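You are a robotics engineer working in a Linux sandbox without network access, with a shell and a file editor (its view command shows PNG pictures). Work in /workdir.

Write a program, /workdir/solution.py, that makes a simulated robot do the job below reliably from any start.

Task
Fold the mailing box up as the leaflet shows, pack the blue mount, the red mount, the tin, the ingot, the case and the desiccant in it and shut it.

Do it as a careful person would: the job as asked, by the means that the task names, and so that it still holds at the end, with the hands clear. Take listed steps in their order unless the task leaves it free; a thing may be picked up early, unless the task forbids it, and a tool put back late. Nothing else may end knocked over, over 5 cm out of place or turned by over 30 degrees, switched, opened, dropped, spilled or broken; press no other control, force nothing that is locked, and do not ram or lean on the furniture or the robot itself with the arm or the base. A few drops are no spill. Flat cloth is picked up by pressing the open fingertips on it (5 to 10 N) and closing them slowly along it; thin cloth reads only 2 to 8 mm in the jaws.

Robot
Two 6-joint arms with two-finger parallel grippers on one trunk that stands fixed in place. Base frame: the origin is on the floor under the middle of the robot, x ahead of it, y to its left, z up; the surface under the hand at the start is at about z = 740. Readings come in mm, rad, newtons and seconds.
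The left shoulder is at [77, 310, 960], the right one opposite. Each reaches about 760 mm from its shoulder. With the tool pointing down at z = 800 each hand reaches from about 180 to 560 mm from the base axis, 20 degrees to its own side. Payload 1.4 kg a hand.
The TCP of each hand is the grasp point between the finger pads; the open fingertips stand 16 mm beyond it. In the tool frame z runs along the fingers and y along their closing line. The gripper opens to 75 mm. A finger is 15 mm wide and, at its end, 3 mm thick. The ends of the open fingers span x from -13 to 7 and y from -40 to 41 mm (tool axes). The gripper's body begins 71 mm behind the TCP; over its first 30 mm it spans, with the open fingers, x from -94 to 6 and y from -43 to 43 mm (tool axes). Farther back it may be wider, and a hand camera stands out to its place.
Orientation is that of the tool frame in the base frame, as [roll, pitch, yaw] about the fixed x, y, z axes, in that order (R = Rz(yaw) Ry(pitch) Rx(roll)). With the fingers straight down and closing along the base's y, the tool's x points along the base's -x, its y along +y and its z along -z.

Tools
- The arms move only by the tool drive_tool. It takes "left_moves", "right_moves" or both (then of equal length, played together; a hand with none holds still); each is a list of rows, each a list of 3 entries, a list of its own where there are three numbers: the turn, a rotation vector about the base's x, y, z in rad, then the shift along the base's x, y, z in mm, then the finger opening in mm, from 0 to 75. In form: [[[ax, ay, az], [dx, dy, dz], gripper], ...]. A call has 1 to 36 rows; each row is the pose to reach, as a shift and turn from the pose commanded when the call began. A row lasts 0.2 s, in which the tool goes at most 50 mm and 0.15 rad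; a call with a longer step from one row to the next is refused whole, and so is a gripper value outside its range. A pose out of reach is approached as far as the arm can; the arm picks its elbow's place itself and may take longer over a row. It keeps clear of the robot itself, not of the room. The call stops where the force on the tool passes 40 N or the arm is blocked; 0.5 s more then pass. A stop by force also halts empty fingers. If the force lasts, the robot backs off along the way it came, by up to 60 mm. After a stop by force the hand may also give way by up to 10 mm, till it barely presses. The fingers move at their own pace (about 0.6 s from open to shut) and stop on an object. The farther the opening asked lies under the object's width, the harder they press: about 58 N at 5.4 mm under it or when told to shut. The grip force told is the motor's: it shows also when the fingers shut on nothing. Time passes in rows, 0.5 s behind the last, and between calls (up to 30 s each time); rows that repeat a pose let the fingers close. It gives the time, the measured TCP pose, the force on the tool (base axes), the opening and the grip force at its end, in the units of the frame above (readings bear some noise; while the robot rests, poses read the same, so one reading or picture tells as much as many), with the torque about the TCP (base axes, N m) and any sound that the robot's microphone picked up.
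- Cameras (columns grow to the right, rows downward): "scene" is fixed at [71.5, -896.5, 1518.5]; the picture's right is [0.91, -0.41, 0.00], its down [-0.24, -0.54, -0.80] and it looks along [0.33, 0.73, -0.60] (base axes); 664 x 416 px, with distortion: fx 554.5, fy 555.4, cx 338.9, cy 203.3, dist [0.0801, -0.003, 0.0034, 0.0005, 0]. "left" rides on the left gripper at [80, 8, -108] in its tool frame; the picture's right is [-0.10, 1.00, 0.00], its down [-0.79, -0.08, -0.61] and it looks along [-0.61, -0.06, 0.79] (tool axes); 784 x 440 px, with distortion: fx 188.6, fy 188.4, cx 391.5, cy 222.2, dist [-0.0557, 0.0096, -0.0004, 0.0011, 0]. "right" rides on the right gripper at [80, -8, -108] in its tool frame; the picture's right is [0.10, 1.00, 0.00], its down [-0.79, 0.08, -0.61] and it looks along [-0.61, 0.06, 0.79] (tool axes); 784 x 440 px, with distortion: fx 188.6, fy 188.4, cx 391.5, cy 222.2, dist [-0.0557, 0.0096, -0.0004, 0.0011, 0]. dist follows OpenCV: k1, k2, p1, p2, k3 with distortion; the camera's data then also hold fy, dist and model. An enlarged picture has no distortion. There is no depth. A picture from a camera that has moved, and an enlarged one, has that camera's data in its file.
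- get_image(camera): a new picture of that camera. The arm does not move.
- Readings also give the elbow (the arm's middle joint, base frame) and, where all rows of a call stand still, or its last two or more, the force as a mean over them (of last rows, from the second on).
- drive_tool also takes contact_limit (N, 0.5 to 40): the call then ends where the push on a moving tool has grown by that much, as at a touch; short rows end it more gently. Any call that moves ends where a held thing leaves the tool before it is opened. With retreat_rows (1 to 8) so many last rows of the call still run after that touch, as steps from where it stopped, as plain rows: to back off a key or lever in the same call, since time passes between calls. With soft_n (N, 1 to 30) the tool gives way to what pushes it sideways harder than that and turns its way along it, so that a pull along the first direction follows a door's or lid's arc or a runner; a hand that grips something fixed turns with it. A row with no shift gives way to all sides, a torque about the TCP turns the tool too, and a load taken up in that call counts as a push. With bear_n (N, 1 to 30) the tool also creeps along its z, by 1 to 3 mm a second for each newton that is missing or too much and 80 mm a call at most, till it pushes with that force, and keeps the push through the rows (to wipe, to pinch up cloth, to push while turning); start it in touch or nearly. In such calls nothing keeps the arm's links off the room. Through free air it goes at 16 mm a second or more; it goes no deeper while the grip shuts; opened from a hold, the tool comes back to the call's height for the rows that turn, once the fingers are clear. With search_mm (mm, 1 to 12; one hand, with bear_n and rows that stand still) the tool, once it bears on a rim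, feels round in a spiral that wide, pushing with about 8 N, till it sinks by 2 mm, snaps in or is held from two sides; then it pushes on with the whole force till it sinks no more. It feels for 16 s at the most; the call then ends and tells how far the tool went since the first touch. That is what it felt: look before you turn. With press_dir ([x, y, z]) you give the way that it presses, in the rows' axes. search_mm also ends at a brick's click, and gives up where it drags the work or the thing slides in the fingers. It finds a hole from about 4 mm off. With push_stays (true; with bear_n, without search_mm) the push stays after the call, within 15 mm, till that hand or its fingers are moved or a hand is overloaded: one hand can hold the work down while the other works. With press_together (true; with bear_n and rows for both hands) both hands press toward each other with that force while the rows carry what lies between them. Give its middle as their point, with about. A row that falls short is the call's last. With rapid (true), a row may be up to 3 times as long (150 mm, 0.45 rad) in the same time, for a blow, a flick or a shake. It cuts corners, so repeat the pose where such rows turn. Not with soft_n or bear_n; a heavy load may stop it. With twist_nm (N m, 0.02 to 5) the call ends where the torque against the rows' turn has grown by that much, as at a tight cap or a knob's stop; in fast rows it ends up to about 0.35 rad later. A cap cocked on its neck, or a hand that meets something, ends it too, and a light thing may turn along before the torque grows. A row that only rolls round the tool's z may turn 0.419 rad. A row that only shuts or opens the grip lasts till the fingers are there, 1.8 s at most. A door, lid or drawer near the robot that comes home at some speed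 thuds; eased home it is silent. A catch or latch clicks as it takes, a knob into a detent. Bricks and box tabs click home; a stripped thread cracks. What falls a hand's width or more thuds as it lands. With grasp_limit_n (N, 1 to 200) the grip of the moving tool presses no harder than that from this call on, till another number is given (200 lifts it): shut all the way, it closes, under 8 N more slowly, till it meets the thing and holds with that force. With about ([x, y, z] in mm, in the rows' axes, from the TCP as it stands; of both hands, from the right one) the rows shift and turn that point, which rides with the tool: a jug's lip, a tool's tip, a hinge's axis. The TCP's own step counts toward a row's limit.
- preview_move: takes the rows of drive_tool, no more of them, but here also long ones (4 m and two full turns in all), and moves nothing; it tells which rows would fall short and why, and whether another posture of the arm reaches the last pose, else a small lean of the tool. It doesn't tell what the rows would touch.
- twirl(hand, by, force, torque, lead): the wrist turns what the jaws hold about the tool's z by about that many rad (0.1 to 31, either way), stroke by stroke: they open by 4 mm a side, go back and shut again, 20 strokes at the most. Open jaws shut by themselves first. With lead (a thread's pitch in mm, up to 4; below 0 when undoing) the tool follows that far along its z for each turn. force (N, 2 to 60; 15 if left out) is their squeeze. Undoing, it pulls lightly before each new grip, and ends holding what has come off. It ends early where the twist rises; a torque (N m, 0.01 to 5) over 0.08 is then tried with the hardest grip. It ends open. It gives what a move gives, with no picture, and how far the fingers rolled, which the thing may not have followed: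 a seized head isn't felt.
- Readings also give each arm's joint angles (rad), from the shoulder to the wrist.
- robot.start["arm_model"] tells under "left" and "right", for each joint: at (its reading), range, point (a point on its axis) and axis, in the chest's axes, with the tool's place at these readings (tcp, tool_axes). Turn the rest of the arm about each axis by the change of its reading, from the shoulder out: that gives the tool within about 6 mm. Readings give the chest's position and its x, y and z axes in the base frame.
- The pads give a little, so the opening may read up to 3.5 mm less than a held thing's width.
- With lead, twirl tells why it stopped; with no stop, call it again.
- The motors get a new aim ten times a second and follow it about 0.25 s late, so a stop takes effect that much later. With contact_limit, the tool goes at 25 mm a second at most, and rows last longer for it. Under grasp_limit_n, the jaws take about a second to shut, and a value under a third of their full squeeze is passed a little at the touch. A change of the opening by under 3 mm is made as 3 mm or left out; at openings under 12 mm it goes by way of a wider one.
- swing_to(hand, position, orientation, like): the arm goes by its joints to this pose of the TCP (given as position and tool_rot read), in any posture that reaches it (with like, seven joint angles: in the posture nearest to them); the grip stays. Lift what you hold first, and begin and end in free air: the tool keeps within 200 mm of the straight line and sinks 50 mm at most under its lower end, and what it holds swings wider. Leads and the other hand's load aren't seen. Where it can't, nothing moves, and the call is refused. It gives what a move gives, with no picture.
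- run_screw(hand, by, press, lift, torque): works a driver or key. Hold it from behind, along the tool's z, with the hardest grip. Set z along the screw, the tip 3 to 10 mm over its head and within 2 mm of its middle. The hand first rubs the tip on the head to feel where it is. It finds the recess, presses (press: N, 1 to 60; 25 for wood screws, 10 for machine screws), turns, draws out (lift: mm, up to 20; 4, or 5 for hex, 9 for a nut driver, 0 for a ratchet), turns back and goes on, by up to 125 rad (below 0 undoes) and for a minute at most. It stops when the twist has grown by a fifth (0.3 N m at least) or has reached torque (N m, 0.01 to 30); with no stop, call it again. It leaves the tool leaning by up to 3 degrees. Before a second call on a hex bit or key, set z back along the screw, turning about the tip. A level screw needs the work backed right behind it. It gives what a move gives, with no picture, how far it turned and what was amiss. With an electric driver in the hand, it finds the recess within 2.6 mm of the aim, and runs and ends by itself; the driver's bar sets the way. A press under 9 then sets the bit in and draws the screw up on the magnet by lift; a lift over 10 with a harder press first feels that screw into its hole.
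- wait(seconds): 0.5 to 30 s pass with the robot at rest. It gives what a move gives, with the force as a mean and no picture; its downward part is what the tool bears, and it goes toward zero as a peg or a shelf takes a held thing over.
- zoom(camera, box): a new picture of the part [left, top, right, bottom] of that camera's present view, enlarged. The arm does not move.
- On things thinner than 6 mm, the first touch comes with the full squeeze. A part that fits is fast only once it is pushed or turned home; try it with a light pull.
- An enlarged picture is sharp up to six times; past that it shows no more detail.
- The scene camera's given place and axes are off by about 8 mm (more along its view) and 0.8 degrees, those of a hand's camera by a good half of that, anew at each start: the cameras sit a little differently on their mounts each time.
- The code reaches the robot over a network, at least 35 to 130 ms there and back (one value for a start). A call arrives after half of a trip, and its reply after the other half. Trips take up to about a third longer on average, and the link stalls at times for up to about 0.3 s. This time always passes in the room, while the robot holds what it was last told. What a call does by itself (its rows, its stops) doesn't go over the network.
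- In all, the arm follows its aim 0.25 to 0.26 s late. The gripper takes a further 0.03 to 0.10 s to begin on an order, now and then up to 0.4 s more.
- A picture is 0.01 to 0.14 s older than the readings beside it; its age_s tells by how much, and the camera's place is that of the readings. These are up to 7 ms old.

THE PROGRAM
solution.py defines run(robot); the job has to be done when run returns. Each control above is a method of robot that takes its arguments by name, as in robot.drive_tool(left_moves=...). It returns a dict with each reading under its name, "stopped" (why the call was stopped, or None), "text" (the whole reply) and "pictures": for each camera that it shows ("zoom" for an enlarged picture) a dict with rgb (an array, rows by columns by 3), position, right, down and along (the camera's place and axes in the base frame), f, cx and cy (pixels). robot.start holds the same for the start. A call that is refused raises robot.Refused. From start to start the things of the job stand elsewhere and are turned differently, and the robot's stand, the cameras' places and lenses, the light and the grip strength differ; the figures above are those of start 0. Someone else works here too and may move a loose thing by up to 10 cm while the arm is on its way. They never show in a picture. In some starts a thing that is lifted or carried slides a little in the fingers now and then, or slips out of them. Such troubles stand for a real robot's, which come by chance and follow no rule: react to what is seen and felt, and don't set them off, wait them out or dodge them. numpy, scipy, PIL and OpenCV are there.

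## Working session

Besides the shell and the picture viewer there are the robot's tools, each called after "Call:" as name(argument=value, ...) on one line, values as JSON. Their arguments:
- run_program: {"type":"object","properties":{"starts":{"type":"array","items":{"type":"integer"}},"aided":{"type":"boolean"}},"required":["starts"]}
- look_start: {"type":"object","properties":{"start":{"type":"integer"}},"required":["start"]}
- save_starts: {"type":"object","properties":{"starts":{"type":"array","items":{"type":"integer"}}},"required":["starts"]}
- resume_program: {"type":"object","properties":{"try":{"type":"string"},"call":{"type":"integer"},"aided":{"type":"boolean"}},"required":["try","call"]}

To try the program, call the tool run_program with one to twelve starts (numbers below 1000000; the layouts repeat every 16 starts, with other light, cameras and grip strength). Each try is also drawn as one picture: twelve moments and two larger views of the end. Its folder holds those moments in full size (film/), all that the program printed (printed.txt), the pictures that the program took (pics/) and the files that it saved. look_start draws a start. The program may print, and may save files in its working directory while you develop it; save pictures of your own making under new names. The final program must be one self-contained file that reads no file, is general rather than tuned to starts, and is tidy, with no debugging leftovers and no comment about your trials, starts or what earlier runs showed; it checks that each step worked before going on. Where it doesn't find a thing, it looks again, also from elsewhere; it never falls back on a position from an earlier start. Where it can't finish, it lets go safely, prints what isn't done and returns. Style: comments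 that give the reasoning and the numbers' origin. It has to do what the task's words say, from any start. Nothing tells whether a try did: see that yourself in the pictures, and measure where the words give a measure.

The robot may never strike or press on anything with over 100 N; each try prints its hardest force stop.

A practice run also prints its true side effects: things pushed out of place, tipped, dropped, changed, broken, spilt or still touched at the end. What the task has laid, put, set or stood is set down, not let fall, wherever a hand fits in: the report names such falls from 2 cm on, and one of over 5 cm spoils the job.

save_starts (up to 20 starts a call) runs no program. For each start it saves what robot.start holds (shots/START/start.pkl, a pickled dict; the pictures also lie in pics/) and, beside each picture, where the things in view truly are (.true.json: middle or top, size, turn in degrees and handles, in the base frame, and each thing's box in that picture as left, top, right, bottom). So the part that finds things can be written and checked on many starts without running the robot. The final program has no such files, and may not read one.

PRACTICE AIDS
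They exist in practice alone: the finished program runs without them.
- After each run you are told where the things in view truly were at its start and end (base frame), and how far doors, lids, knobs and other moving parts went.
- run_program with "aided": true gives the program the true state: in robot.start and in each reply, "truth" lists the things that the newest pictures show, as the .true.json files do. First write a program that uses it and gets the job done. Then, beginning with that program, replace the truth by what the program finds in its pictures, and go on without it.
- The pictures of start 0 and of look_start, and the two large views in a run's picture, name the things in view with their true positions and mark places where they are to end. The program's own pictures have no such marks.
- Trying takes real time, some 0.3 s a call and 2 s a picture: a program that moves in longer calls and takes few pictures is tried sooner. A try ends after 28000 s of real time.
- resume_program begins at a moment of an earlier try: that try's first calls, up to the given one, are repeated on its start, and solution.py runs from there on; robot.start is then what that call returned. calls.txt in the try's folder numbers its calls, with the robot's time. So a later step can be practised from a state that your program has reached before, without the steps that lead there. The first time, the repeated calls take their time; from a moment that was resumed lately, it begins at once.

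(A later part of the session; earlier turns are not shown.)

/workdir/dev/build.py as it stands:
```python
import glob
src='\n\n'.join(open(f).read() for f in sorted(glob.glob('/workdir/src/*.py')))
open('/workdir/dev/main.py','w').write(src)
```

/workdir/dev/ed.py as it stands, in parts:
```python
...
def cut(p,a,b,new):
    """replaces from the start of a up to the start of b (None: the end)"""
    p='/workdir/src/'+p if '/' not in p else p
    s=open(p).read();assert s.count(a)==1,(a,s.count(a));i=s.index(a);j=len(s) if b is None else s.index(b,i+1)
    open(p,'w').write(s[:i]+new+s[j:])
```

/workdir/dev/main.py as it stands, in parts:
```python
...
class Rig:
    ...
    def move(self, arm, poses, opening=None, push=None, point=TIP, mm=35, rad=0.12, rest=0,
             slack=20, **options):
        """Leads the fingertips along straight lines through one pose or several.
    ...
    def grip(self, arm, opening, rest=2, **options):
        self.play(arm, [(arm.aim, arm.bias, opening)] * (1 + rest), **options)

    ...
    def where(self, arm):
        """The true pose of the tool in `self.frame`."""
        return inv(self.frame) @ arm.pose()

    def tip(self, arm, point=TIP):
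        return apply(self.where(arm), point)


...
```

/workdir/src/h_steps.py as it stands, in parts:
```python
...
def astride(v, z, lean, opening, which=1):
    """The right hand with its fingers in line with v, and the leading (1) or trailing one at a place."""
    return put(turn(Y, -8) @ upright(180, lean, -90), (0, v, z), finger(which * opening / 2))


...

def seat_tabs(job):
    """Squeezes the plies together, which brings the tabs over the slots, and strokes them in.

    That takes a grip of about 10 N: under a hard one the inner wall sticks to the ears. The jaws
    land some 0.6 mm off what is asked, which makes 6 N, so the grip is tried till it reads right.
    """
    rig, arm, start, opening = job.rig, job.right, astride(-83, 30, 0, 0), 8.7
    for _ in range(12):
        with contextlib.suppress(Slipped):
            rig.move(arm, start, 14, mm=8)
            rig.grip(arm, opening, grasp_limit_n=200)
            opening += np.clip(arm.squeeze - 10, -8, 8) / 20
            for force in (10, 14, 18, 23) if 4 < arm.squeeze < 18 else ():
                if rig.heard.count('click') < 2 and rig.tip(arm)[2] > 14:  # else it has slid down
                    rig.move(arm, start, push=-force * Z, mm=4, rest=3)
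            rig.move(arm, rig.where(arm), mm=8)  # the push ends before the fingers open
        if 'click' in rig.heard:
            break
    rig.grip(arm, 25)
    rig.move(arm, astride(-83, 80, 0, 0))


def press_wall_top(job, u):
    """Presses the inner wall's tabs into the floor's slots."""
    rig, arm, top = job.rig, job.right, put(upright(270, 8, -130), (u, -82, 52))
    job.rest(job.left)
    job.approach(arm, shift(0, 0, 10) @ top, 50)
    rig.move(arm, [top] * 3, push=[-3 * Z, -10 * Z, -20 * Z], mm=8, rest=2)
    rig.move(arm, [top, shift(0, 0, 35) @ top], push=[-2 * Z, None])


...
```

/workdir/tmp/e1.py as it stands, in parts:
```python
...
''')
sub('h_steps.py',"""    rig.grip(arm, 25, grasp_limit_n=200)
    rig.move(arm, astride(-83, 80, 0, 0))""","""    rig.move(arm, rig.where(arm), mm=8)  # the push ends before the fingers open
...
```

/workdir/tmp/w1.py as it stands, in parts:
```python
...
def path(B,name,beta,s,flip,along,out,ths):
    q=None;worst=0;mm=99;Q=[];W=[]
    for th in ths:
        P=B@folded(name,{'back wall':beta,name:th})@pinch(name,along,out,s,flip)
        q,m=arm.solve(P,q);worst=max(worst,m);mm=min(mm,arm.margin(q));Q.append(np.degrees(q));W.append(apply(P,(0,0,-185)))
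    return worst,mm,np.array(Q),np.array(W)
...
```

```bash
cd /workdir && cat src/f_carry.py
```

```text
# ---------------------------------------------------------------- moving the things

SURVEY = [(320, -400, 190, 100, 0, 0), (470, -400, 190, 100, 10, 180), (470, -220, 190, 260, 10, 190),
          (320, -220, 190, 260, 0, 0), (320, -20, 190, 270, 0, 0), (460, -20, 190, 270, 15, 215)]
GRIP_HEIGHT = 6.0  # of the fingertips over the underside of what they hold


def hand_points():
    """Points on the shut fingers and on the rest of the hand, and which way each moves on opening."""
    def block(low, high, step):
        return np.array(list(itertools.product(*[np.linspace(a, b, int((b - a) / step) + 2)
                                                 for a, b in zip(low, high)])))

    one = np.vstack([block((np.interp(-z, [-16, 5, 35, 62], [-7, -22, -45, -88]), 0, z),
                           (6, np.interp(-z, [-16, -3, 3, 15, 30, 50], [3, 6, 8, 12, 18, 26]), z + 0.1), 12)[::2]
                     for z in np.linspace(16, -66, 12)])
    body = np.vstack([block((-96, -44, -95), (8, 44, -71), 22), block((72, -21, -135), (100, 21, -100), 22),
                      block((-74, -30, -200), (-14, 30, -110), 35)])
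    return np.vstack([one, one * (1, -1, 1), body]), np.r_[np.ones(len(one)), -np.ones(len(one)), np.zeros(len(body))]


HAND, HAND_SIDE = hand_points()


def room(job, tool, opening, item):
    """How near the hand at this pose comes to anything but the item, in mm."""
    points = apply(tool, HAND + np.outer(HAND_SIDE, Y) * opening / 2)
    x, y, z = points.T
    deck = 186 + max(job.right.errors[13], 0)  # the robot's front; it keeps its readings clear of that
    gaps = [z[HAND[:, 2] < -25].min() - TABLE - 8, np.maximum(x - deck, z - 905)[z > 830].min(initial=99),
            np.maximum(job.far + 0.2 * (z - TABLE) - x, job.leaflet_end - y).min() - 15]
    gaps += [other.distance(points).min() for other in job.items if other is not item]
    for M, panel in zip(job.box.frames()[1:], list(PANELS.values())[1:]):
        local = apply(inv(M), points)
        outside = (local[:, :2] @ panel.walls.T - panel.limits).max(1)
        gaps.append(np.maximum(outside, np.abs(local[:, 2] - CARD / 2) - CARD / 2).min())
    return min(gaps)


def survey(job):
    """Finds the six things and the table's top."""
    job.rest(job.left)
    views = [job.view(job.right, stance(*pose)) for pose in SURVEY]
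    wood, _ = chart(views, 'wood', 0)
    if job.table is None:
        top = cv2.morphologyEx((wood > 0.5).astype(np.uint8), cv2.MORPH_OPEN, disc(9))
        job.table = cv2.morphologyEx(top, cv2.MORPH_CLOSE, disc(70)) > 0
    missing = [item for item in reversed(sorted(job.items, key=lambda item: item.colour != 'silver'))
               if not item.packed and not item.find(views, possible(job, item))]
    if missing:
        views += [job.view(job.right, stance(x + 30, y + 70, 150, 180, lean, side))
                  for x, y, _, _, lean, side in SURVEY]
        for item in missing:
            if not item.find(views, possible(job, item)):
                raise Failed(f'the {item.name} is not to be found')


def possible(job, item):
    """Where on the map an item can be. Only the tin can be mixed up, with card and with labels."""
    if item.colour != 'silver':
        return cv2.dilate(job.table.astype(np.uint8), disc(30)) > 0
    points = grid(MAP_X, MAP_Y, TABLE)
    local = apply(inv(job.box.pose), points)
    others = [other.distance(points) > 12 for other in job.items if other is not item and other.pose is not None]
    flat = [panel.covers(local, 10) for name, panel in PANELS.items()
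            if all(abs(job.box.angles[link]) < 45 for link in lineage(name))]
    return job.table & np.all(others, axis=0) & ~np.any(flat, axis=0)


def holds(job, item, grasp, poses, opening):
    """Of the item's poses, that at which the right hand is best off: its merit and the pose."""
    arm, best = job.right, (-np.inf, None)
    for pose in poses:
        tool = pose @ grasp
        twist = abs(wrap(heading(tool[:3, 0] * (1, 1, 0)) - heading(arm.points[0] - tool[:3, 3])))
        merit = min(room(job, tool, opening, item), 9) - twist / 60 if twist < 115 else -np.inf
        if merit > best[0]:
            q, miss = arm.solve(tool)
            merit -= 12 * max(0, 0.9 - q[2])  # a stretched arm is unsteady
            merit -= 5 * sum(np.abs(tool - other).max() < 8 and gap(tool, other)[1] < 0.12 for other in job.misses)
            if (merit > best[0] and miss < 1.5 and arm.margin(q) > 3
                    and arm.solve(shift(0, 0, 65) @ tool, q)[1] < 12):
                best = (merit, pose)
    return best


def alike(item, pose):
    return [pose @ rigid(turn(Z, angle)) for angle in range(0, 360, 15 if item.round else 180)]


def plan_grasp(job, item, goals):
    """The best way to bring an item to one of the goals: merit, grasp, width, start and goal."""
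    best = (-np.inf,)
    ways = [(0, item.width)] if item.round else [(0, item.width), (90, item.length)]
    for (across, width), lean in itertools.product(ways, (0, 10, 20, 30, 40, 48, -10, -20, -30, -40, -50)):
        if best[0] > 18 - abs(lean) / 8:
            continue
        grasp = put(upright(across, lean, across), (0, 0, GRIP_HEIGHT + 6 * sin(abs(lean))), (-2, 0, 14))
        first, start = holds(job, item, grasp, alike(item, item.pose), min(width + 20, 75))
        if first + 9 - abs(lean) / 8 > best[0]:
            second, goal = holds(job, item, grasp, goals, width + 8)
            merit = first + second - abs(lean) / 8 - 3 * max(0, 4 - min(first, second))
            if merit > best[0]:
                best = (merit, grasp, width, start, goal)
    return best


def spy(job, item, tool):
    """Looks for the item again from over a grasp, and tells whether it is still there."""
    before = item.pose
    views = [job.view(job.right, shift(0, 0, 75) @ tool @ shift(-25, 0, 0))]
    pose, quality = item.match(views, *before[:2, 3])
    if quality > 0.55 and np.linalg.norm(pose[:3, 3] - before[:3, 3]) < 8:
        item.pose = pose
        return item.round or abs(wrap(heading(pose[:3, 0]) - heading(before[:3, 0]), 180)) < 13
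    job.rig.swing(job.right, shift(0, 0, 130) @ tool)
    survey(job)
    if np.linalg.norm(item.pose[:3, 3] - before[:3, 3]) > 4:
        return False
    item.pose = before
    job.travel(job.right, shift(0, 0, 75) @ tool)
    return True


def convey(job, take, leave):
    """Carries what the right hand holds from one pose to another and sets it down.

    It is carried low, so that it would not fall far, and only raised to pass the box's walls.
    """
    rig, arm = job.rig, job.right
    front = job.box.pose[1, 3] - 140 if job.box.angles['near side'] > 45 else np.inf
    height = 62 if take[1, 3] > front - 20 else 34
    rig.move(arm, shift(0, 0, height) @ take, mm=15)
    if leave[1, 3] > front + 50:
        # On the way in, the hand turns with the arm, so that the wrist's roll stays as it is.
        place = np.array([leave[0, 3], front, leave[2, 3]])
        more = heading(place - arm.points[0]) - heading(leave[:3, 3] - arm.points[0])
        ahead = rigid(turn(Z, more) @ leave[:3, :3], place)
        rig.swing(arm, shift(0, 0, height) @ ahead)
        rig.move(arm, [shift(0, 0, 61) @ ahead, shift(0, 0, 59) @ leave], mm=25, slack=40)
    else:
        rig.swing(arm, shift(0, 0, height) @ leave)
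    rig.move(arm, shift(0, 0, 26) @ leave, mm=20)
    rig.steer(arm, shift(0, 0, 24) @ leave)
    rig.move(arm, shift(0, 0, -2) @ leave, mm=10)


def draw_near(job, item):
    """Drags a thing nearer under the shut fingertips: so laid, the hand reaches 60 mm farther."""
    def on_top(R):
        return put(R, apply(item.pose, (0, 0, item.height + 2)))

    rig, arm = job.rig, job.right
    home = heading(arm.points[0] - item.pose[:3, 3])
    R = max((upright(home + side, 54, home) for side in (90, -90)), key=lambda R: room(job, on_top(R), 0, item))
    if spy(job, item, on_top(R)):
        start = inv(rig.frame) @ on_top(R)
        end = inv(rig.frame) @ shift(60 * cos(home), 60 * sin(home), 0) @ on_top(R)
        rig.move(arm, shift(0, 0, 20) @ start, 0, slack=40)
        rig.move(arm, [start, start, end, end], push=[None, -6 * Z, -6 * Z, None], mm=8)
        item.drawn = True
        rig.move(arm, shift(0, 0, 70) @ end, mm=20, slack=40)


def transfer(job, item, goals):
    """Takes an item to one of the goals with the right hand, and tells whether it got there."""
    def held():
        return abs(arm.width - width) < 6

    rig, arm = job.rig, job.right
    merit, *plan = plan_grasp(job, item, goals)
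    job.rest(job.left)
    rig.grip(arm, 75, 0)
    if np.linalg.norm((item.pose[:3, 3] - arm.points[0])[:2]) > 620 and (not plan or merit < 2 and not item.drawn):
        draw_near(job, item)
        return False
    if not plan:
        raise Failed(f'the {item.name} is out of reach')
    grasp, width, start, goal = plan
    if not spy(job, item, start @ grasp):
        return False
    take = min(alike(item, item.pose), key=lambda pose: gap(pose, start)[1]) @ grasp
    frame, rig.frame, done = rig.frame, np.eye(4), False
    job.misses.append(take)
    try:
        rig.move(arm, shift(0, 0, 35) @ take, min(width + 20, 75))
        rig.move(arm, take, mm=12)
        rig.grip(arm, 0, 3, grasp_limit_n=30)
        if held():
            job.misses.pop()
            convey(job, take, goal @ grasp)
            done, item.pose = held(), goal
    except Failed:
        with contextlib.suppress(Failed):
            rig.grip(arm, arm.opening)
            if held() and rig.tip(arm)[2] > TABLE + 20:  # it is not let fall, but put back
                rig.move(arm, shift(0, 0, TABLE + 68 - rig.tip(arm)[2]) @ arm.pose(), mm=15, slack=70)
                rig.swing(arm, shift(0, 0, 60) @ take)
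                rig.move(arm, take, mm=12)
    finally:
        rig.frame = frame
    rig.grip(arm, min(width + (8 if done else 20), 75), 1, grasp_limit_n=200)
    rig.move(arm, inv(frame) @ shift(0, 0, max(0, TABLE + 85 - apply(arm.pose(), TIP)[2])) @ arm.pose(),
             mm=25, slack=70)
    return done


def in_the_way(job, points, sweep):
    """Whether things at these points would be met by the blank or by the hands that fold it."""
    x, y = points[..., 0] - job.offset, points[..., 1]
    met = (y > -140) & (x > 250) & (x < 555)
    for pose in sweep:
        local = apply(inv(pose), points)
        met |= (np.abs(local[..., 0]) < 180) & (local[..., 1] > -175) | (np.abs(local[..., 0]) < 130) & (local[..., 1] > -225)
    return met


def parking(job, item, barred):
    """Free places for an item, the handiest first."""
    points = grid(MAP_X, MAP_Y, TABLE)
    edge = cv2.distanceTransform(job.table.astype(np.uint8), cv2.DIST_L2, 5) * CELL
    space = np.min([other.distance(points) for other in job.items if other is not item], axis=0)
    reach = np.linalg.norm((points - job.right.points[0])[..., :2], axis=-1)
    cost = (np.maximum(reach - 440, 0) + 3 * np.maximum(260 - reach, 0) + 6 * np.maximum(70 - space, 0)
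            + 0.15 * np.linalg.norm(points - item.pose[:3, 3], axis=-1) + 3 * np.maximum(60 - edge, 0))
    cost[barred | (edge < 40) | (space < 42) | (points[..., 0] < 270)] = np.inf
    for _ in range(4):
        i, j = np.unravel_index(cost.argmin(), cost.shape)
        if np.isfinite(cost[i, j]):
            facing = heading(points[i, j] - job.right.points[0])
            yield alike(item, on_table(MAP_X[i], MAP_Y[j], facing)) + alike(item, on_table(MAP_X[i], MAP_Y[j], facing + 90)) * (not item.round)
        cost[max(i - 10, 0):i + 11, max(j - 10, 0):j + 11] = np.inf


def clear_way(job):
    """Sets aside what lies where the box is to be folded."""
    survey(job)
    drawn = shift(*lack(job)) @ job.box.pose
    sweep = [between(drawn, job.spot(370, 187), t, np.zeros(3)) for t in np.linspace(0, 1, 6)]
    sweep += [job.box.pose, job.spot(385, 160, 27)]
    barred = cv2.dilate(in_the_way(job, grid(MAP_X, MAP_Y, TABLE), sweep).astype(np.uint8), disc(12)) > 0
    for _ in range(16):
        blocking = [item for item in job.items if in_the_way(job, item.pose[:3, 3], sweep)]
        if not blocking:
            job.rest(job.right)
            return
        choices = [(plan_grasp(job, item, goals)[0], item, goals) for item in blocking
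                   for goals in itertools.islice(parking(job, item, barred), 2)]
        if not choices:
            break
        _, item, goals = max(choices, key=lambda choice: choice[0])
        if not transfer(job, item, goals):
            survey(job)
    raise Failed('no room could be made for folding')
```

```bash
cd /workdir && cat dev/ed.py dev/sm.sh && ls runs | tail -15 && for d in runs/102_*; do echo $d $(ls $d | grep -E 'ck_fold_front_wall|ck_fold_back_ears'); done
```

```text
def sub(p,*pairs):
    p='/workdir/src/'+p if '/' not in p else p
    s=open(p).read()
    for a,b in zip(pairs[::2],pairs[1::2]):
        assert s.count(a)==1,(p,a,s.count(a))
        s=s.replace(a,b)
    open(p,'w').write(s)
def cut(p,a,b,new):
    """replaces from the start of a up to the start of b (None: the end)"""
    p='/workdir/src/'+p if '/' not in p else p
    s=open(p).read();assert s.count(a)==1,(a,s.count(a));i=s.index(a);j=len(s) if b is None else s.index(b,i+1)
    open(p,'w').write(s[:i]+new+s[j:])
#!/bin/bash
# sm.sh RUN: troubles of each try
for r in /workdir/runs/$1*; do echo "== $(basename $r) $(tail -1 $r/log.txt | cut -c1-60)"; grep -v '\]     ' $r/log.txt | grep 'RAISE\|STEP\|False\|FAILED\|SURVEY' | sed 's/  */ /g; s/ cpu.*//; s/\[\([0-9]*\) [0-9]*s\]/\1/; s/STEP \(fold_\)\?//; s/SURVEY.*/S/; s/(the readings.*measured one//; s/; the commanded.*measured one//; s/ hand out of reach, approached as far as the arm can://; s/the force on the tool passed its limit/FORCE/; s/ g:58//; s/\(LOOK\|SPY\).*False.*/\1 False/; s/False \[.*/False/' | cut -c1-${2:-130} | head -${3:-45} | tr '\n' '|'; echo; done
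098_start151
099_start114
100_start114
101_start151
102_start161
102_start162
102_start164
102_start165
102_start167
102_start169
102_start170
102_start171
102_start172
102_start174
103_start164
runs/102_start161 ck_fold_back_ears_373_644.7.pkl ck_fold_front_wall_336_576.6.pkl
runs/102_start162 ck_fold_back_ears_407_669.0.pkl ck_fold_front_wall_370_604.3.pkl
runs/102_start164 ck_fold_back_ears_480_844.0.pkl ck_fold_front_wall_403_707.0.pkl
runs/102_start165 ck_fold_back_ears_425_706.1.pkl ck_fold_front_wall_378_628.2.pkl
runs/102_start167 ck_fold_back_ears_386_658.5.pkl ck_fold_front_wall_342_583.6.pkl
runs/102_start169 ck_fold_back_ears_415_699.2.pkl ck_fold_front_wall_375_627.8.pkl
runs/102_start170 ck_fold_back_ears_467_822.4.pkl ck_fold_front_wall_335_577.9.pkl
runs/102_start171 ck_fold_back_ears_410_708.9.pkl ck_fold_front_wall_366_627.8.pkl
runs/102_start172 ck_fold_back_ears_440_740.6.pkl ck_fold_front_wall_363_609.7.pkl
runs/102_start174 ck_fold_back_ears_435_766.1.pkl ck_fold_front_wall_390_682.7.pkl
```

```bash
cd /workdir && cat src/b_box.py src/c_sight.py src/d_things.py
```

```text
# ---------------------------------------------------------------- the box

# The box frame lies on the table under the middle of the box's floor. Its y ("v") runs from the
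# front wall to the lid, its x ("u") from the side near the robot to the far one. The outlines
# are those of the flat blank, measured in pictures. A hinge's angle is 0 when it is flat.
CARD = 3.0


class Panel:
    def __init__(self, parent, hinge, out, outline, span):
        self.parent, self.span = parent, span  # span: the angles that its hinge can have
        self.hinge = np.array([*hinge, CARD / 2])
        self.out = np.array([*out, 0.0])  # from the hinge across the panel
        self.axis = np.cross(self.out, Z)
        self.along = np.abs(self.axis)
        corners = np.array(outline, float)
        if cv2.contourArea(corners.astype(np.float32), True) < 0:
            corners = corners[::-1]
        self.corners = corners
        self.length = ((corners - hinge) @ out).max()
        hull = cv2.convexHull(corners.astype(np.float32))[:, 0].astype(float)
        sides = unit(np.roll(hull, -1, 0) - hull)
        self.walls = np.c_[sides[:, 1], -sides[:, 0]]
        self.limits = (self.walls * hull).sum(1)

    def covers(self, points, margin=0.0):
        return (points[..., :2] @ self.walls.T < self.limits + margin).all(-1)


def make_panels():
    def both(half):
        return half + [(-u, v) for u, v in reversed(half)]

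    tabs = [(93.8, -141.3), (91.3, -184), (70, -184), (69, -187), (37, -187), (36, -184)]
    ear = [(100.3, 83.3), (143, 83.3), (143, 119), (133.7, 140), (100.3, 140)]
    wing = [(92.5, 139.5), (104.5, 146.5), (121, 163.5), (132.7, 184.5), (132.7, 275.5), (92.5, 290.5)]
    side = [(96.5, -83.3), (145, -83.3), (145, 83.3), (96.5, 83.3)]
    panels = {
        'floor': Panel(None, (0, 0), (0, 1), both([(96.5, -86.6), (96.5, 86.6)]), (0, 0)),
        'front wall': Panel('floor', (0, -86.6), (0, -1), both([(97.5, -86.6), (97.5, -134.7)]), (-2, 100)),
        'wall top': Panel('front wall', (0, -134.7), (0, -1), both([(93.8, -134.7), (93.8, -141.3)]), (-10, 100)),
        'inner wall': Panel('wall top', (0, -141.3), (0, -1), both(tabs), (-20, 110)),
        'back wall': Panel('floor', (0, 86.6), (0, 1), both([(97.5, 86.6), (97.5, 134.3)]), (-2, 100)),
        'lid': Panel('back wall', (0, 134.3), (0, 1), both([(92.5, 134.3), (92.5, 297.6)]), (-30, 100)),
        'flap': Panel('lid', (0, 297.6), (0, 1), both([(88, 297.6), (76.6, 337)]), (-2, 92)),
    }
    for name, s in (('near', -1), ('far', 1)):
        panels[name + ' side'] = Panel('floor', (s * 96.5, 0), (s, 0), [(s * u, v) for u, v in side], (-2, 115))
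        panels[name + ' wing'] = Panel('lid', (s * 92.5, 215), (s, 0), [(s * u, v) for u, v in wing], (-2, 115))
        for end, t in (('front', -1), ('back', 1)):
            panels[f'{name} {end} ear'] = Panel(name + ' side', (s * 121, t * 83.3), (0, t),
                                                [(s * u, t * v) for u, v in ear], (-12, 120))
    return panels


PANELS = make_panels()
NAMES = list(PANELS)
HINGES = NAMES[1:]


def lineage(name):
    return [] if name == 'floor' else [name] + lineage(PANELS[name].parent)


def folded(name, angles):
    """Takes a panel's points from the flat blank to where they are in the box frame."""
    M = np.eye(4)
    for link in lineage(name):
        M = about(PANELS[link].hinge, turn(PANELS[link].axis, angles.get(link, 0.0))) @ M
    return M


def rim_points():
    """Points along all outlines: place, outward direction, panel, and whether the edge is cut."""
    rows = []
    for index, (name, panel) in enumerate(PANELS.items()):
        for a, b in zip(panel.corners, np.roll(panel.corners, -1, 0)):
            length = np.linalg.norm(b - a)
            way = (b - a) / length
            out = np.array([way[1], -way[0]])
            for t in np.linspace(3, length - 3, int(length / 5)) if length > 10 else []:
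                point = a + t * way
                joined = any(other.covers(point + out) for other in PANELS.values() if other is not panel)
                rows.append([*point, 0, *out, 0, index, not joined])
    rows = np.array(rows)
    return rows[:, :3], rows[:, 3:6], rows[:, 6].astype(int), rows[:, 7] > 0


RIM, RIM_OUT, RIM_PANEL, RIM_CUT = rim_points()
MOVED_BY = np.array([[hinge in lineage(name) for hinge in HINGES] for name in NAMES])


class Box:
    """What is known of the box: its pose and the angle of each hinge."""

    def __init__(self, pose, angles=None):
        self.pose = pose
        self.angles = dict(angles) if angles else dict.fromkeys(HINGES, 0.0)

    @property
    def place(self):
        return np.array([*self.pose[:2, 3], heading(self.pose[:3, 0])])

    def frames(self):
        frames = {'floor': self.pose}
        for name in HINGES:
            panel = PANELS[name]
            frames[name] = frames[panel.parent] @ about(panel.hinge, turn(panel.axis, self.angles[name]))
        return np.array([frames[name] for name in NAMES])

    def corners(self):
        return np.vstack([apply(M, np.c_[panel.corners, np.full(len(panel.corners), CARD / 2)])
                          for M, panel in zip(self.frames(), PANELS.values())])

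    def hits(self, eye, points, frames=None):
        """For each panel, at which share of the way from the eye to each point it is crossed."""
        shares = []
        for M, panel in zip(self.frames() if frames is None else frames, PANELS.values()):
            a = (eye - M[:3, 3]) @ M[:3, :3]
            d = (points - eye) @ M[:3, :3]
            share = (CARD / 2 - a[2]) / (d[:, 2] + 1e-9)
            shares.append(np.where((share > 0) & panel.covers(a + share[:, None] * d, 0.7), share, np.inf))
        return np.array(shares)

    def edges(self, eye, chosen=slice(None)):
        """The rim points where an eye sees the white face end in a brown cut or in the table.

        Gives their places, outward directions, directions along the edge and panels.
        """
        frames, panel, cut = self.frames(), RIM_PANEL[chosen], RIM_CUT[chosen]
        R, p = frames[panel, :3, :3], frames[panel, :3, 3]
        points = np.einsum('nij,nj->ni', R, RIM[chosen]) + p
        out, normal = np.einsum('nij,nj->ni', R, RIM_OUT[chosen]), R[:, :, 2]
        sight = unit(eye - points)
        facing = (sight * normal).sum(1)
        points = points + CARD * normal * (facing > 0)[:, None]
        own = np.arange(len(NAMES))[:, None] == panel
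        hidden = (np.where(own, np.inf, self.hits(eye, points - 2 * out, frames)) < 0.985).any(0)
        beyond = self.hits(eye, points + 4 * out, frames).min(0)
        brown = cut & ((sight * out).sum(1) > 0.3) & (beyond > 0.985)
        seen = ~hidden & (np.abs(facing) > 0.2) & (brown | np.isinf(beyond))
        return points[seen], out[seen], np.cross(normal, out)[seen], panel[seen]
# ---------------------------------------------------------------- seeing

def grid(xs, ys, z):
    return np.stack(np.meshgrid(xs, ys, [z], indexing='ij'), -1)[:, :, 0]


class View:
    """A picture with the pose of its camera."""

    def __init__(self, picture, pose):
        self.pose = pose
        self.focal = np.array([picture['f'], picture.get('fy', picture['f'])])
        self.centre = np.array([picture['cx'], picture['cy']])
        self.lens = picture.get('dist', np.zeros(5))
        self.rgb = cv2.GaussianBlur(picture['rgb'].astype(np.float32), (0, 0), 0.7)
        red, green, blue = np.moveaxis(self.rgb, 2, 0)
        # The light's colour differs, so the wood sets the scale: of what is seen of the table's
        # middle, it is the part with the least blue.
        colours = self.sample(self.rgb, grid(np.arange(340, 560, 5), np.arange(-270, 520, 5), TABLE))
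        colours = colours[colours[..., 0] > 45]
        self.wood = np.array([150.0, 113, 82])
        if len(colours) > 200:
            blueness = colours[:, 2] / colours[:, 0]
            self.wood = np.median(colours[blueness < 1.22 * np.percentile(blueness, 12)], 0)
        # Paleness is 0 on wood and on cut edges, and about 1 on well lit card.
        self.pale = (blue - self.wood[2] / self.wood[0] * red) / (0.45 * self.wood[0])
        # The hands are dark and grey; edges near them don't count.
        dark = ((self.rgb.max(2) < 0.48 * self.wood[0]) & (self.pale > 0.3 * red / self.wood[0])
                & (np.maximum(green, blue) < 1.4 * red + 6)).astype(np.uint8)
        self.dark = cv2.dilate(cv2.morphologyEx(dark, cv2.MORPH_OPEN, np.ones((5, 5))), np.ones((7, 7)))
        # 1 where it looks like card, -1 where like wood, else 0.
        self.card = np.clip(self.pale / (red + 8) * self.wood[0] * 4 - 1.2, -1, 1) * (self.dark == 0)

    def project(self, points):
        """Pixels of points, and whether they are in the picture."""
        local = (points - self.pose[:3, 3]) @ self.pose[:3, :3]
        depth = np.maximum(local[..., 2], 1.0)
        x, y = local[..., 0] / depth, local[..., 1] / depth
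        k1, k2, p1, p2, k3 = self.lens
        r2 = np.minimum(x * x + y * y, 25)
        gain = 1 + r2 * (k1 + r2 * (k2 + r2 * k3))
        pixels = self.centre + self.focal * np.stack([x * gain + 2 * p1 * x * y + p2 * (r2 + 2 * x * x),
                                                      y * gain + 2 * p2 * x * y + p1 * (r2 + 2 * y * y)], -1)
        inside = (pixels > 3).all(-1) & (pixels < np.array(self.rgb.shape[1::-1]) - 4).all(-1)
        return pixels, inside & (local[..., 2] > 20) & (r2 < 5)

    def sample(self, image, points):
        """The values of an image at points of the room; 0 outside the picture."""
        pixels, inside = self.project(points)
        column, row = np.moveaxis(np.where(inside[..., None], pixels + 0.5, 0).astype(int), -1, 0)
        return (image[row, column].T * inside.T).T

    def plan(self, points):
        """The colours at a grid of points of the room, and where they can be seen."""
        pixels, inside = self.project(points)
        pixels = pixels.astype(np.float32)
        clear = cv2.remap(self.dark, pixels, None, cv2.INTER_NEAREST) == 0
        return cv2.remap(self.rgb, pixels, None, cv2.INTER_LINEAR), inside & clear

    def steps(self, points, out, along, reach):
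        """Looks across each edge for the step from pale to brown, up to `reach` pixels off.

        Gives each edge's pixel and outward direction, the step's offset and height, and whether
        the place can be seen at all.
        """
        pixels, inside = self.project(points)
        way = self.project(points + along)[0] - pixels
        across = unit(np.c_[way[:, 1], -way[:, 0]] + 1e-9)
        across *= np.sign(((self.project(points + out)[0] - pixels) * across).sum(1))[:, None]
        offsets = np.arange(-reach - 1.5, reach + 1.6, 0.5)
        line = (pixels[:, None] + offsets[:, None] * across[:, None]).astype(np.float32)
        pale = cv2.remap(self.pale, line[..., 0], line[..., 1], cv2.INTER_LINEAR, borderMode=cv2.BORDER_REPLICATE)
        clear = cv2.remap(self.dark, line[..., 0], line[..., 1], cv2.INTER_NEAREST)[:, 2:-2] == 0
        drop, offsets = (pale[:, :-4] - pale[:, 4:]) * clear, offsets[2:-2]
        best = 1 + (drop * (1 - 0.5 * (offsets / (reach + 1)) ** 2))[:, 1:-1].argmax(1)
        a, b, c = (drop[np.arange(len(best)), best + i] for i in (-1, 0, 1))
        peak = offsets[best] + 0.25 * np.clip((a - c) / np.minimum(a - 2 * b + c, -1e-6), -1, 1)
        return pixels, across, peak, b, inside & clear[:, len(offsets) // 2]


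STEP = 0.1  # the least drop of paleness over two pixels that counts as an edge


def evidence(views, box, chosen=slice(None), reach=1.5):
    """How many rim points lie on an edge of the pictures, and how many should."""
    found = expected = 0
    for view in views:
        points, out, along, _ = box.edges(view.pose[:3, 3], chosen)
        if len(points):
            *_, height, visible = view.steps(points, out, along, reach)
            found += np.clip(height[visible] / STEP - 0.5, 0, 1).sum()
            expected += visible.sum()
    return found, expected


def refine(views, box, doubt, camera_doubt, reaches, chosen=slice(None)):
    """Moves the box, its hinges and the cameras till the rim points lie on the pictures' edges.

    `doubt` is the standard deviation of x, y, yaw and each hinge, `camera_doubt` that of a
    camera's turn and shift. Gives the covariance of these and of each camera's six numbers.
    """
    first = 3 + len(HINGES)
    prior = np.r_[doubt, np.tile(np.repeat(camera_doubt, 3), len(views))] ** -2.0
    moved = np.zeros(len(prior))
    for reach in reaches:
        frames, rows, misses = box.frames()[1:], [np.zeros((0, len(prior)))], [[]]
        pivots = np.array([apply(M, PANELS[name].hinge) for M, name in zip(frames, HINGES)])
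        axes = np.array([M[:3, :3] @ PANELS[name].axis for M, name in zip(frames, HINGES)])
        for i, view in enumerate(views):
            eye, R = view.pose[:3, 3], view.pose[:3, :3]
            points, out, along, panel = box.edges(eye, chosen)
            if not len(points):
                continue
            pixels, across, offset, height, visible = view.steps(points, out, along, reach)
            # How many pixels an edge moves outward when its point moves by 1 mm along each axis.
            slope = np.column_stack([((view.project(points + 0.1 * axis)[0] - pixels) * across).sum(1) * 10
                                     for axis in (X, Y, Z)])
            J = np.zeros((len(points), len(prior)))
            J[:, :2] = slope[:, :2]
            J[:, 2] = np.radians((np.cross(Z, points - box.pose[:3, 3]) * slope).sum(1))
            swings = np.cross(axes, points[:, None] - pivots)
            J[:, 3:first] = np.radians((swings * slope[:, None]).sum(2)) * MOVED_BY[panel]
            J[:, first + 6 * i:first + 6 * i + 6] = -np.c_[np.radians(np.cross(points - eye, slope) @ R), slope @ R]
            rows.append(J[visible & (height > STEP)])
            misses.append(offset[visible & (height > STEP)])
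        J, miss, step = np.vstack(rows), np.concatenate(misses), np.zeros(len(prior))
        # Neighbouring points err alike, so each counts as if it were good to 1 pixel only.
        for scale in np.geomspace(reach, max(0.5, reach / 5), 5):
            weight = 1 / (1 + ((miss - J @ step) / scale) ** 2)
            knowledge = (J.T * weight) @ J + np.diag(prior)
            step = np.linalg.solve(knowledge, (J.T * weight) @ miss - prior * moved)
        moved += step
        box.pose = on_table(*(box.place + step[:3]))
        for name, change in zip(HINGES, step[3:first]):
            box.angles[name] = np.clip(box.angles[name] + change, *PANELS[name].span)
        for view, six in zip(views, step[first:].reshape(-1, 6)):
            view.pose = view.pose @ nudge(six)
    return np.linalg.inv(knowledge)


def search(views, box, reach, swing, mm, degrees, chosen=slice(None)):
    """Tries poses round the present one for that with most card inside its rim and wood outside."""
    shifts = np.array(list(itertools.product(np.arange(-reach, reach + 1, mm), repeat=2)))
    yaws = np.arange(-swing, swing + 0.1, degrees)
    score = np.zeros((len(yaws), len(shifts)))
    for view in views:
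        eye = view.pose[:3, 3]
        points, out, _, _ = box.edges(eye, np.arange(len(RIM))[chosen][::3])
        sight = unit(points - eye)
        out = unit(out - sight * (out * sight).sum(1)[:, None])
        free = np.isinf(box.hits(eye, points + 1.2 * mm * out).min(0))
        for sign in (-1, 1):
            spots = (points + sign * 1.2 * mm * out)[free]
            for i, yaw in enumerate(yaws):
                turned = apply(about(box.pose[:3, 3], turn(Z, yaw)), spots)
                score[i] -= sign * view.sample(view.card, turned + np.c_[shifts, 0 * shifts[:, 0]][:, None]).sum(1)
    i, j = np.unravel_index(score.argmax(), score.shape)
    box.pose = on_table(*(box.place + [*shifts[j], yaws[i]]))
# ---------------------------------------------------------------- the things on the table

def ramp(value, zero, one):
    return np.clip((value - zero) / (one - zero), 0, 1)


def likeness(view, rgb, colour):
    """How much pixels look like a colour, from 0 to 1.

    Colours are taken relative to the wood, which frees them of the light's. Glare and labels
    only draw a colour toward grey, so its hue round the grey point is what tells it.
    """
    red, green, blue = np.moveaxis(np.log((rgb + 6) / (view.wood + 6)), -1, 0)
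    a, b = red - green, blue - green
    hue, strength = np.degrees(np.arctan2(b - 0.23, a + 0.23)), np.hypot(a + 0.23, b - 0.23)
    if colour == 'wood':
        return ramp(np.hypot(a, b), 0.19, 0.12)
    if colour == 'silver':
        return ramp(strength, 0.19, 0.11) * ramp(green, -0.2, 0.1)
    if colour == 'copper':  # nearly the wood's hue, but redder; its sides are dark
        return ramp(a, 0.05, 0.12) * ramp(np.abs(hue + 37), 20, 15) * ramp(red, -0.45, -0.2)
    middle, width, least = {'blue': (115, 45, 0.15), 'green': (222, 32, 0.15), 'yellow': (283, 18, 0.45),
                            'red': (354, 15, 0.2)}[colour]
    return ramp(np.abs(wrap(hue - middle)), width, 0.7 * width) * ramp(strength, least, least + 0.12)


CELL = 3.0  # of the table's map, which covers what the hands can reach
MAP_X, MAP_Y = np.arange(100, 820, CELL), np.arange(-600, 620, CELL)


def chart(views, colour, height):
    """A map of a colour at a height over the table, and where any view shows it."""
    points = grid(MAP_X, MAP_Y, TABLE + height)
    total = weights = 1e-9
    for view in views:
        rgb, seen = view.plan(points)
        steep = unit(view.pose[:3, 3] - points)[..., 2]
        weight = seen * ramp(steep, 0.35, 0.9)  # flat views mix tops and sides
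        total, weights = total + weight * likeness(view, rgb, colour), weights + weight
    return np.where(weights > 0.05, total / weights, 0), weights > 0.05


def disc(radius):
    return cv2.getStructuringElement(cv2.MORPH_ELLIPSE, (2 * int(radius / CELL) + 1,) * 2)


class Item:
    """One of the things to pack. Its pose lies on its underside, x along its length."""

    def __init__(self, name, colour, size, slot):
        self.name, self.colour, self.slot = name, colour, slot
        self.length, self.width, self.height = size
        self.round = self.length == self.width
        self.pose = None
        self.packed = self.drawn = False

    def outline(self):
        """Points round the top and their outward directions."""
        if self.round:
            out = np.array([[cos(a), sin(a)] for a in range(0, 360, 10)])
            return out * self.length / 2, out
        half, spots = np.array([self.length, self.width]) / 2, np.linspace(-0.85, 0.85, 9)
        out = np.repeat([[1, 0], [0, 1], [-1, 0], [0, -1]], 9, axis=0)
        return (out + out[:, ::-1] * np.tile(spots, 4)[:, None]) * half, out

    def rim(self, pose):
        """Points of the room round its foot, were it at this pose."""
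        return apply(pose, np.c_[self.outline()[0], np.zeros(36)])

    def distance(self, points):
        """How far points of the room are from the item."""
        local = apply(inv(self.pose), points)
        if self.round:
            side = np.hypot(local[..., 0], local[..., 1]) - self.length / 2
        else:
            side = np.maximum(np.abs(local[..., 0]) - self.length / 2, np.abs(local[..., 1]) - self.width / 2)
        return np.maximum(side, local[..., 2] - self.height)

    def spots(self, views, allowed):
        """The three likeliest places on the map: patches of its colour with none of it round them."""
        image, seen = chart(views, self.colour, self.height)
        radius = (self.length + self.width) / 4

        def share(size):
            return [cv2.filter2D(layer.astype(np.float32), -1, disc(size)) for layer in (image, seen)]

        (inside, inside_seen), near, far = share(radius), share(radius + 7), share(radius + 19)
        score = (inside / np.maximum(inside_seen, 0.6 * disc(radius).sum())
                 - (far[0] - near[0]) / (far[1] - near[1] + 10)) * allowed
        for _ in range(3):
            i, j = np.unravel_index(score.argmax(), score.shape)
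            if score[i, j] < 0.15:
                return
            yield MAP_X[i], MAP_Y[j]
            score[max(i - 12, 0):i + 13, max(j - 12, 0):j + 13] = 0

    def match(self, views, x, y, floor=0.0):
        """The pose near x, y at which the outline of the top lies best on edges, and how well."""
        span, tries = np.arange(-50.0, 51), np.array(list(itertools.product(range(-12, 13), repeat=2)))
        yaws = [0] if self.round else np.arange(0, 180, 4)
        points, out = self.outline()
        score, count = np.zeros((2, len(yaws), len(tries)))
        for view in views:
            rgb, seen = view.plan(grid(x + span, y + span, TABLE + floor + self.height))
            if seen[25:-25, 25:-25].mean() < 0.6:
                continue
            colour, own = np.sqrt(rgb / view.wood), likeness(view, rgb, self.colour)
            for k, yaw in enumerate(yaws):
                inner, outer = (tuple(np.moveaxis(np.rint((points + d * out) @ turn(Z, yaw)[:2, :2].T)
                                                  .astype(int) + tries[:, None] + 50, -1, 0)) for d in (-2.5, 2.5))
                contrast = np.tanh(np.linalg.norm(colour[inner] - colour[outer], axis=-1) / 0.2)
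                valid = seen[inner] & seen[outer]
                score[k] += (valid * contrast * (0.5 + 0.5 * own[inner])).sum(1)
                count[k] += valid.sum(1)
        score /= np.maximum(count, max(0.8 * count.max(), 30))
        k, j = np.unravel_index(score.argmax(), score.shape)
        return shift(0, 0, floor) @ on_table(*(tries[j] + [x, y]), yaws[k]), score[k, j]

    def find(self, views, allowed):
        """Takes the pose from the views, if they show the item."""
        for x, y in self.spots(views, allowed):
            pose, quality = self.match(views, x, y)
            if quality > 0.5:
                self.pose = pose
                return True
        return False


def make_items():
    """In the order of packing: colour, size, and the slot's u, v and turn in the box."""
    return [Item('blue mount', 'blue', (40, 40, 18), (52, 44, 0)),
            Item('red mount', 'red', (40, 40, 18), (0, 44, 0)),
            Item('tin', 'silver', (48, 48, 20), (-52, 42, 0)),
            Item('ingot', 'copper', (50, 28, 17), (52, -26, 90)),
            Item('case', 'green', (56, 36, 19), (3, -24, 90)),
            Item('desiccant', 'yellow', (38, 38, 22), (-50, -28, 0))]
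```

```bash
cd /workdir && cp -r src tmp/src_102 && python3 - <<'E'
import sys; sys.path.insert(0,'dev')
from ed import *
cut('h_steps.py','def seat_tabs(job):','def press_wall_top','''def seat_tabs(job):
    """Squeezes the plies together, which brings the tabs over the slots, and strokes them in.

    That takes a grip of about 10 N: under a hard one the inner wall sticks to the ears. The
    three plies are 9 mm thick, and each mm that is asked under that makes 10 N. The jaws land
    some 0.6 mm off what is asked, so the grip is tried till it reads right.
    """
    rig, arm, start = job.rig, job.right, astride(-83, 30, 0, 0)
    for opening in (8, 7.4, 8.4, 7):
        rig.move(arm, start, 18, mm=8)
        rig.grip(arm, opening, 3, grasp_limit_n=7)  # under 8 N the jaws shut slowly, and don't bounce
        for force in (10, 14, 18, 23) if 4 < arm.squeeze < 18 else ():
            if rig.heard.count('click') < 2 and rig.tip(arm)[2] > 14:  # else it has slid down
                rig.move(arm, start, push=-force * Z, mm=4, rest=3)
        rig.move(arm, rig.where(arm), mm=8)  # the push ends before the fingers open
        if 'click' in rig.heard:
            break
    rig.grip(arm, 25, grasp_limit_n=200)
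    rig.move(arm, astride(-83, 80, 0, 0))


''')
E
python3 dev/build.py && cat > dev/cfg.py <<'E'
FILM=[]
TOL=8
NEXT='end'
CAMS=[]
def steps(m,S,first): return S[first:7]
E
cat solution.py
```

```text
import sys, traceback
sys.path.insert(0,'/workdir/dev')
def run(robot):
    import exp
    exp.run(robot)
```

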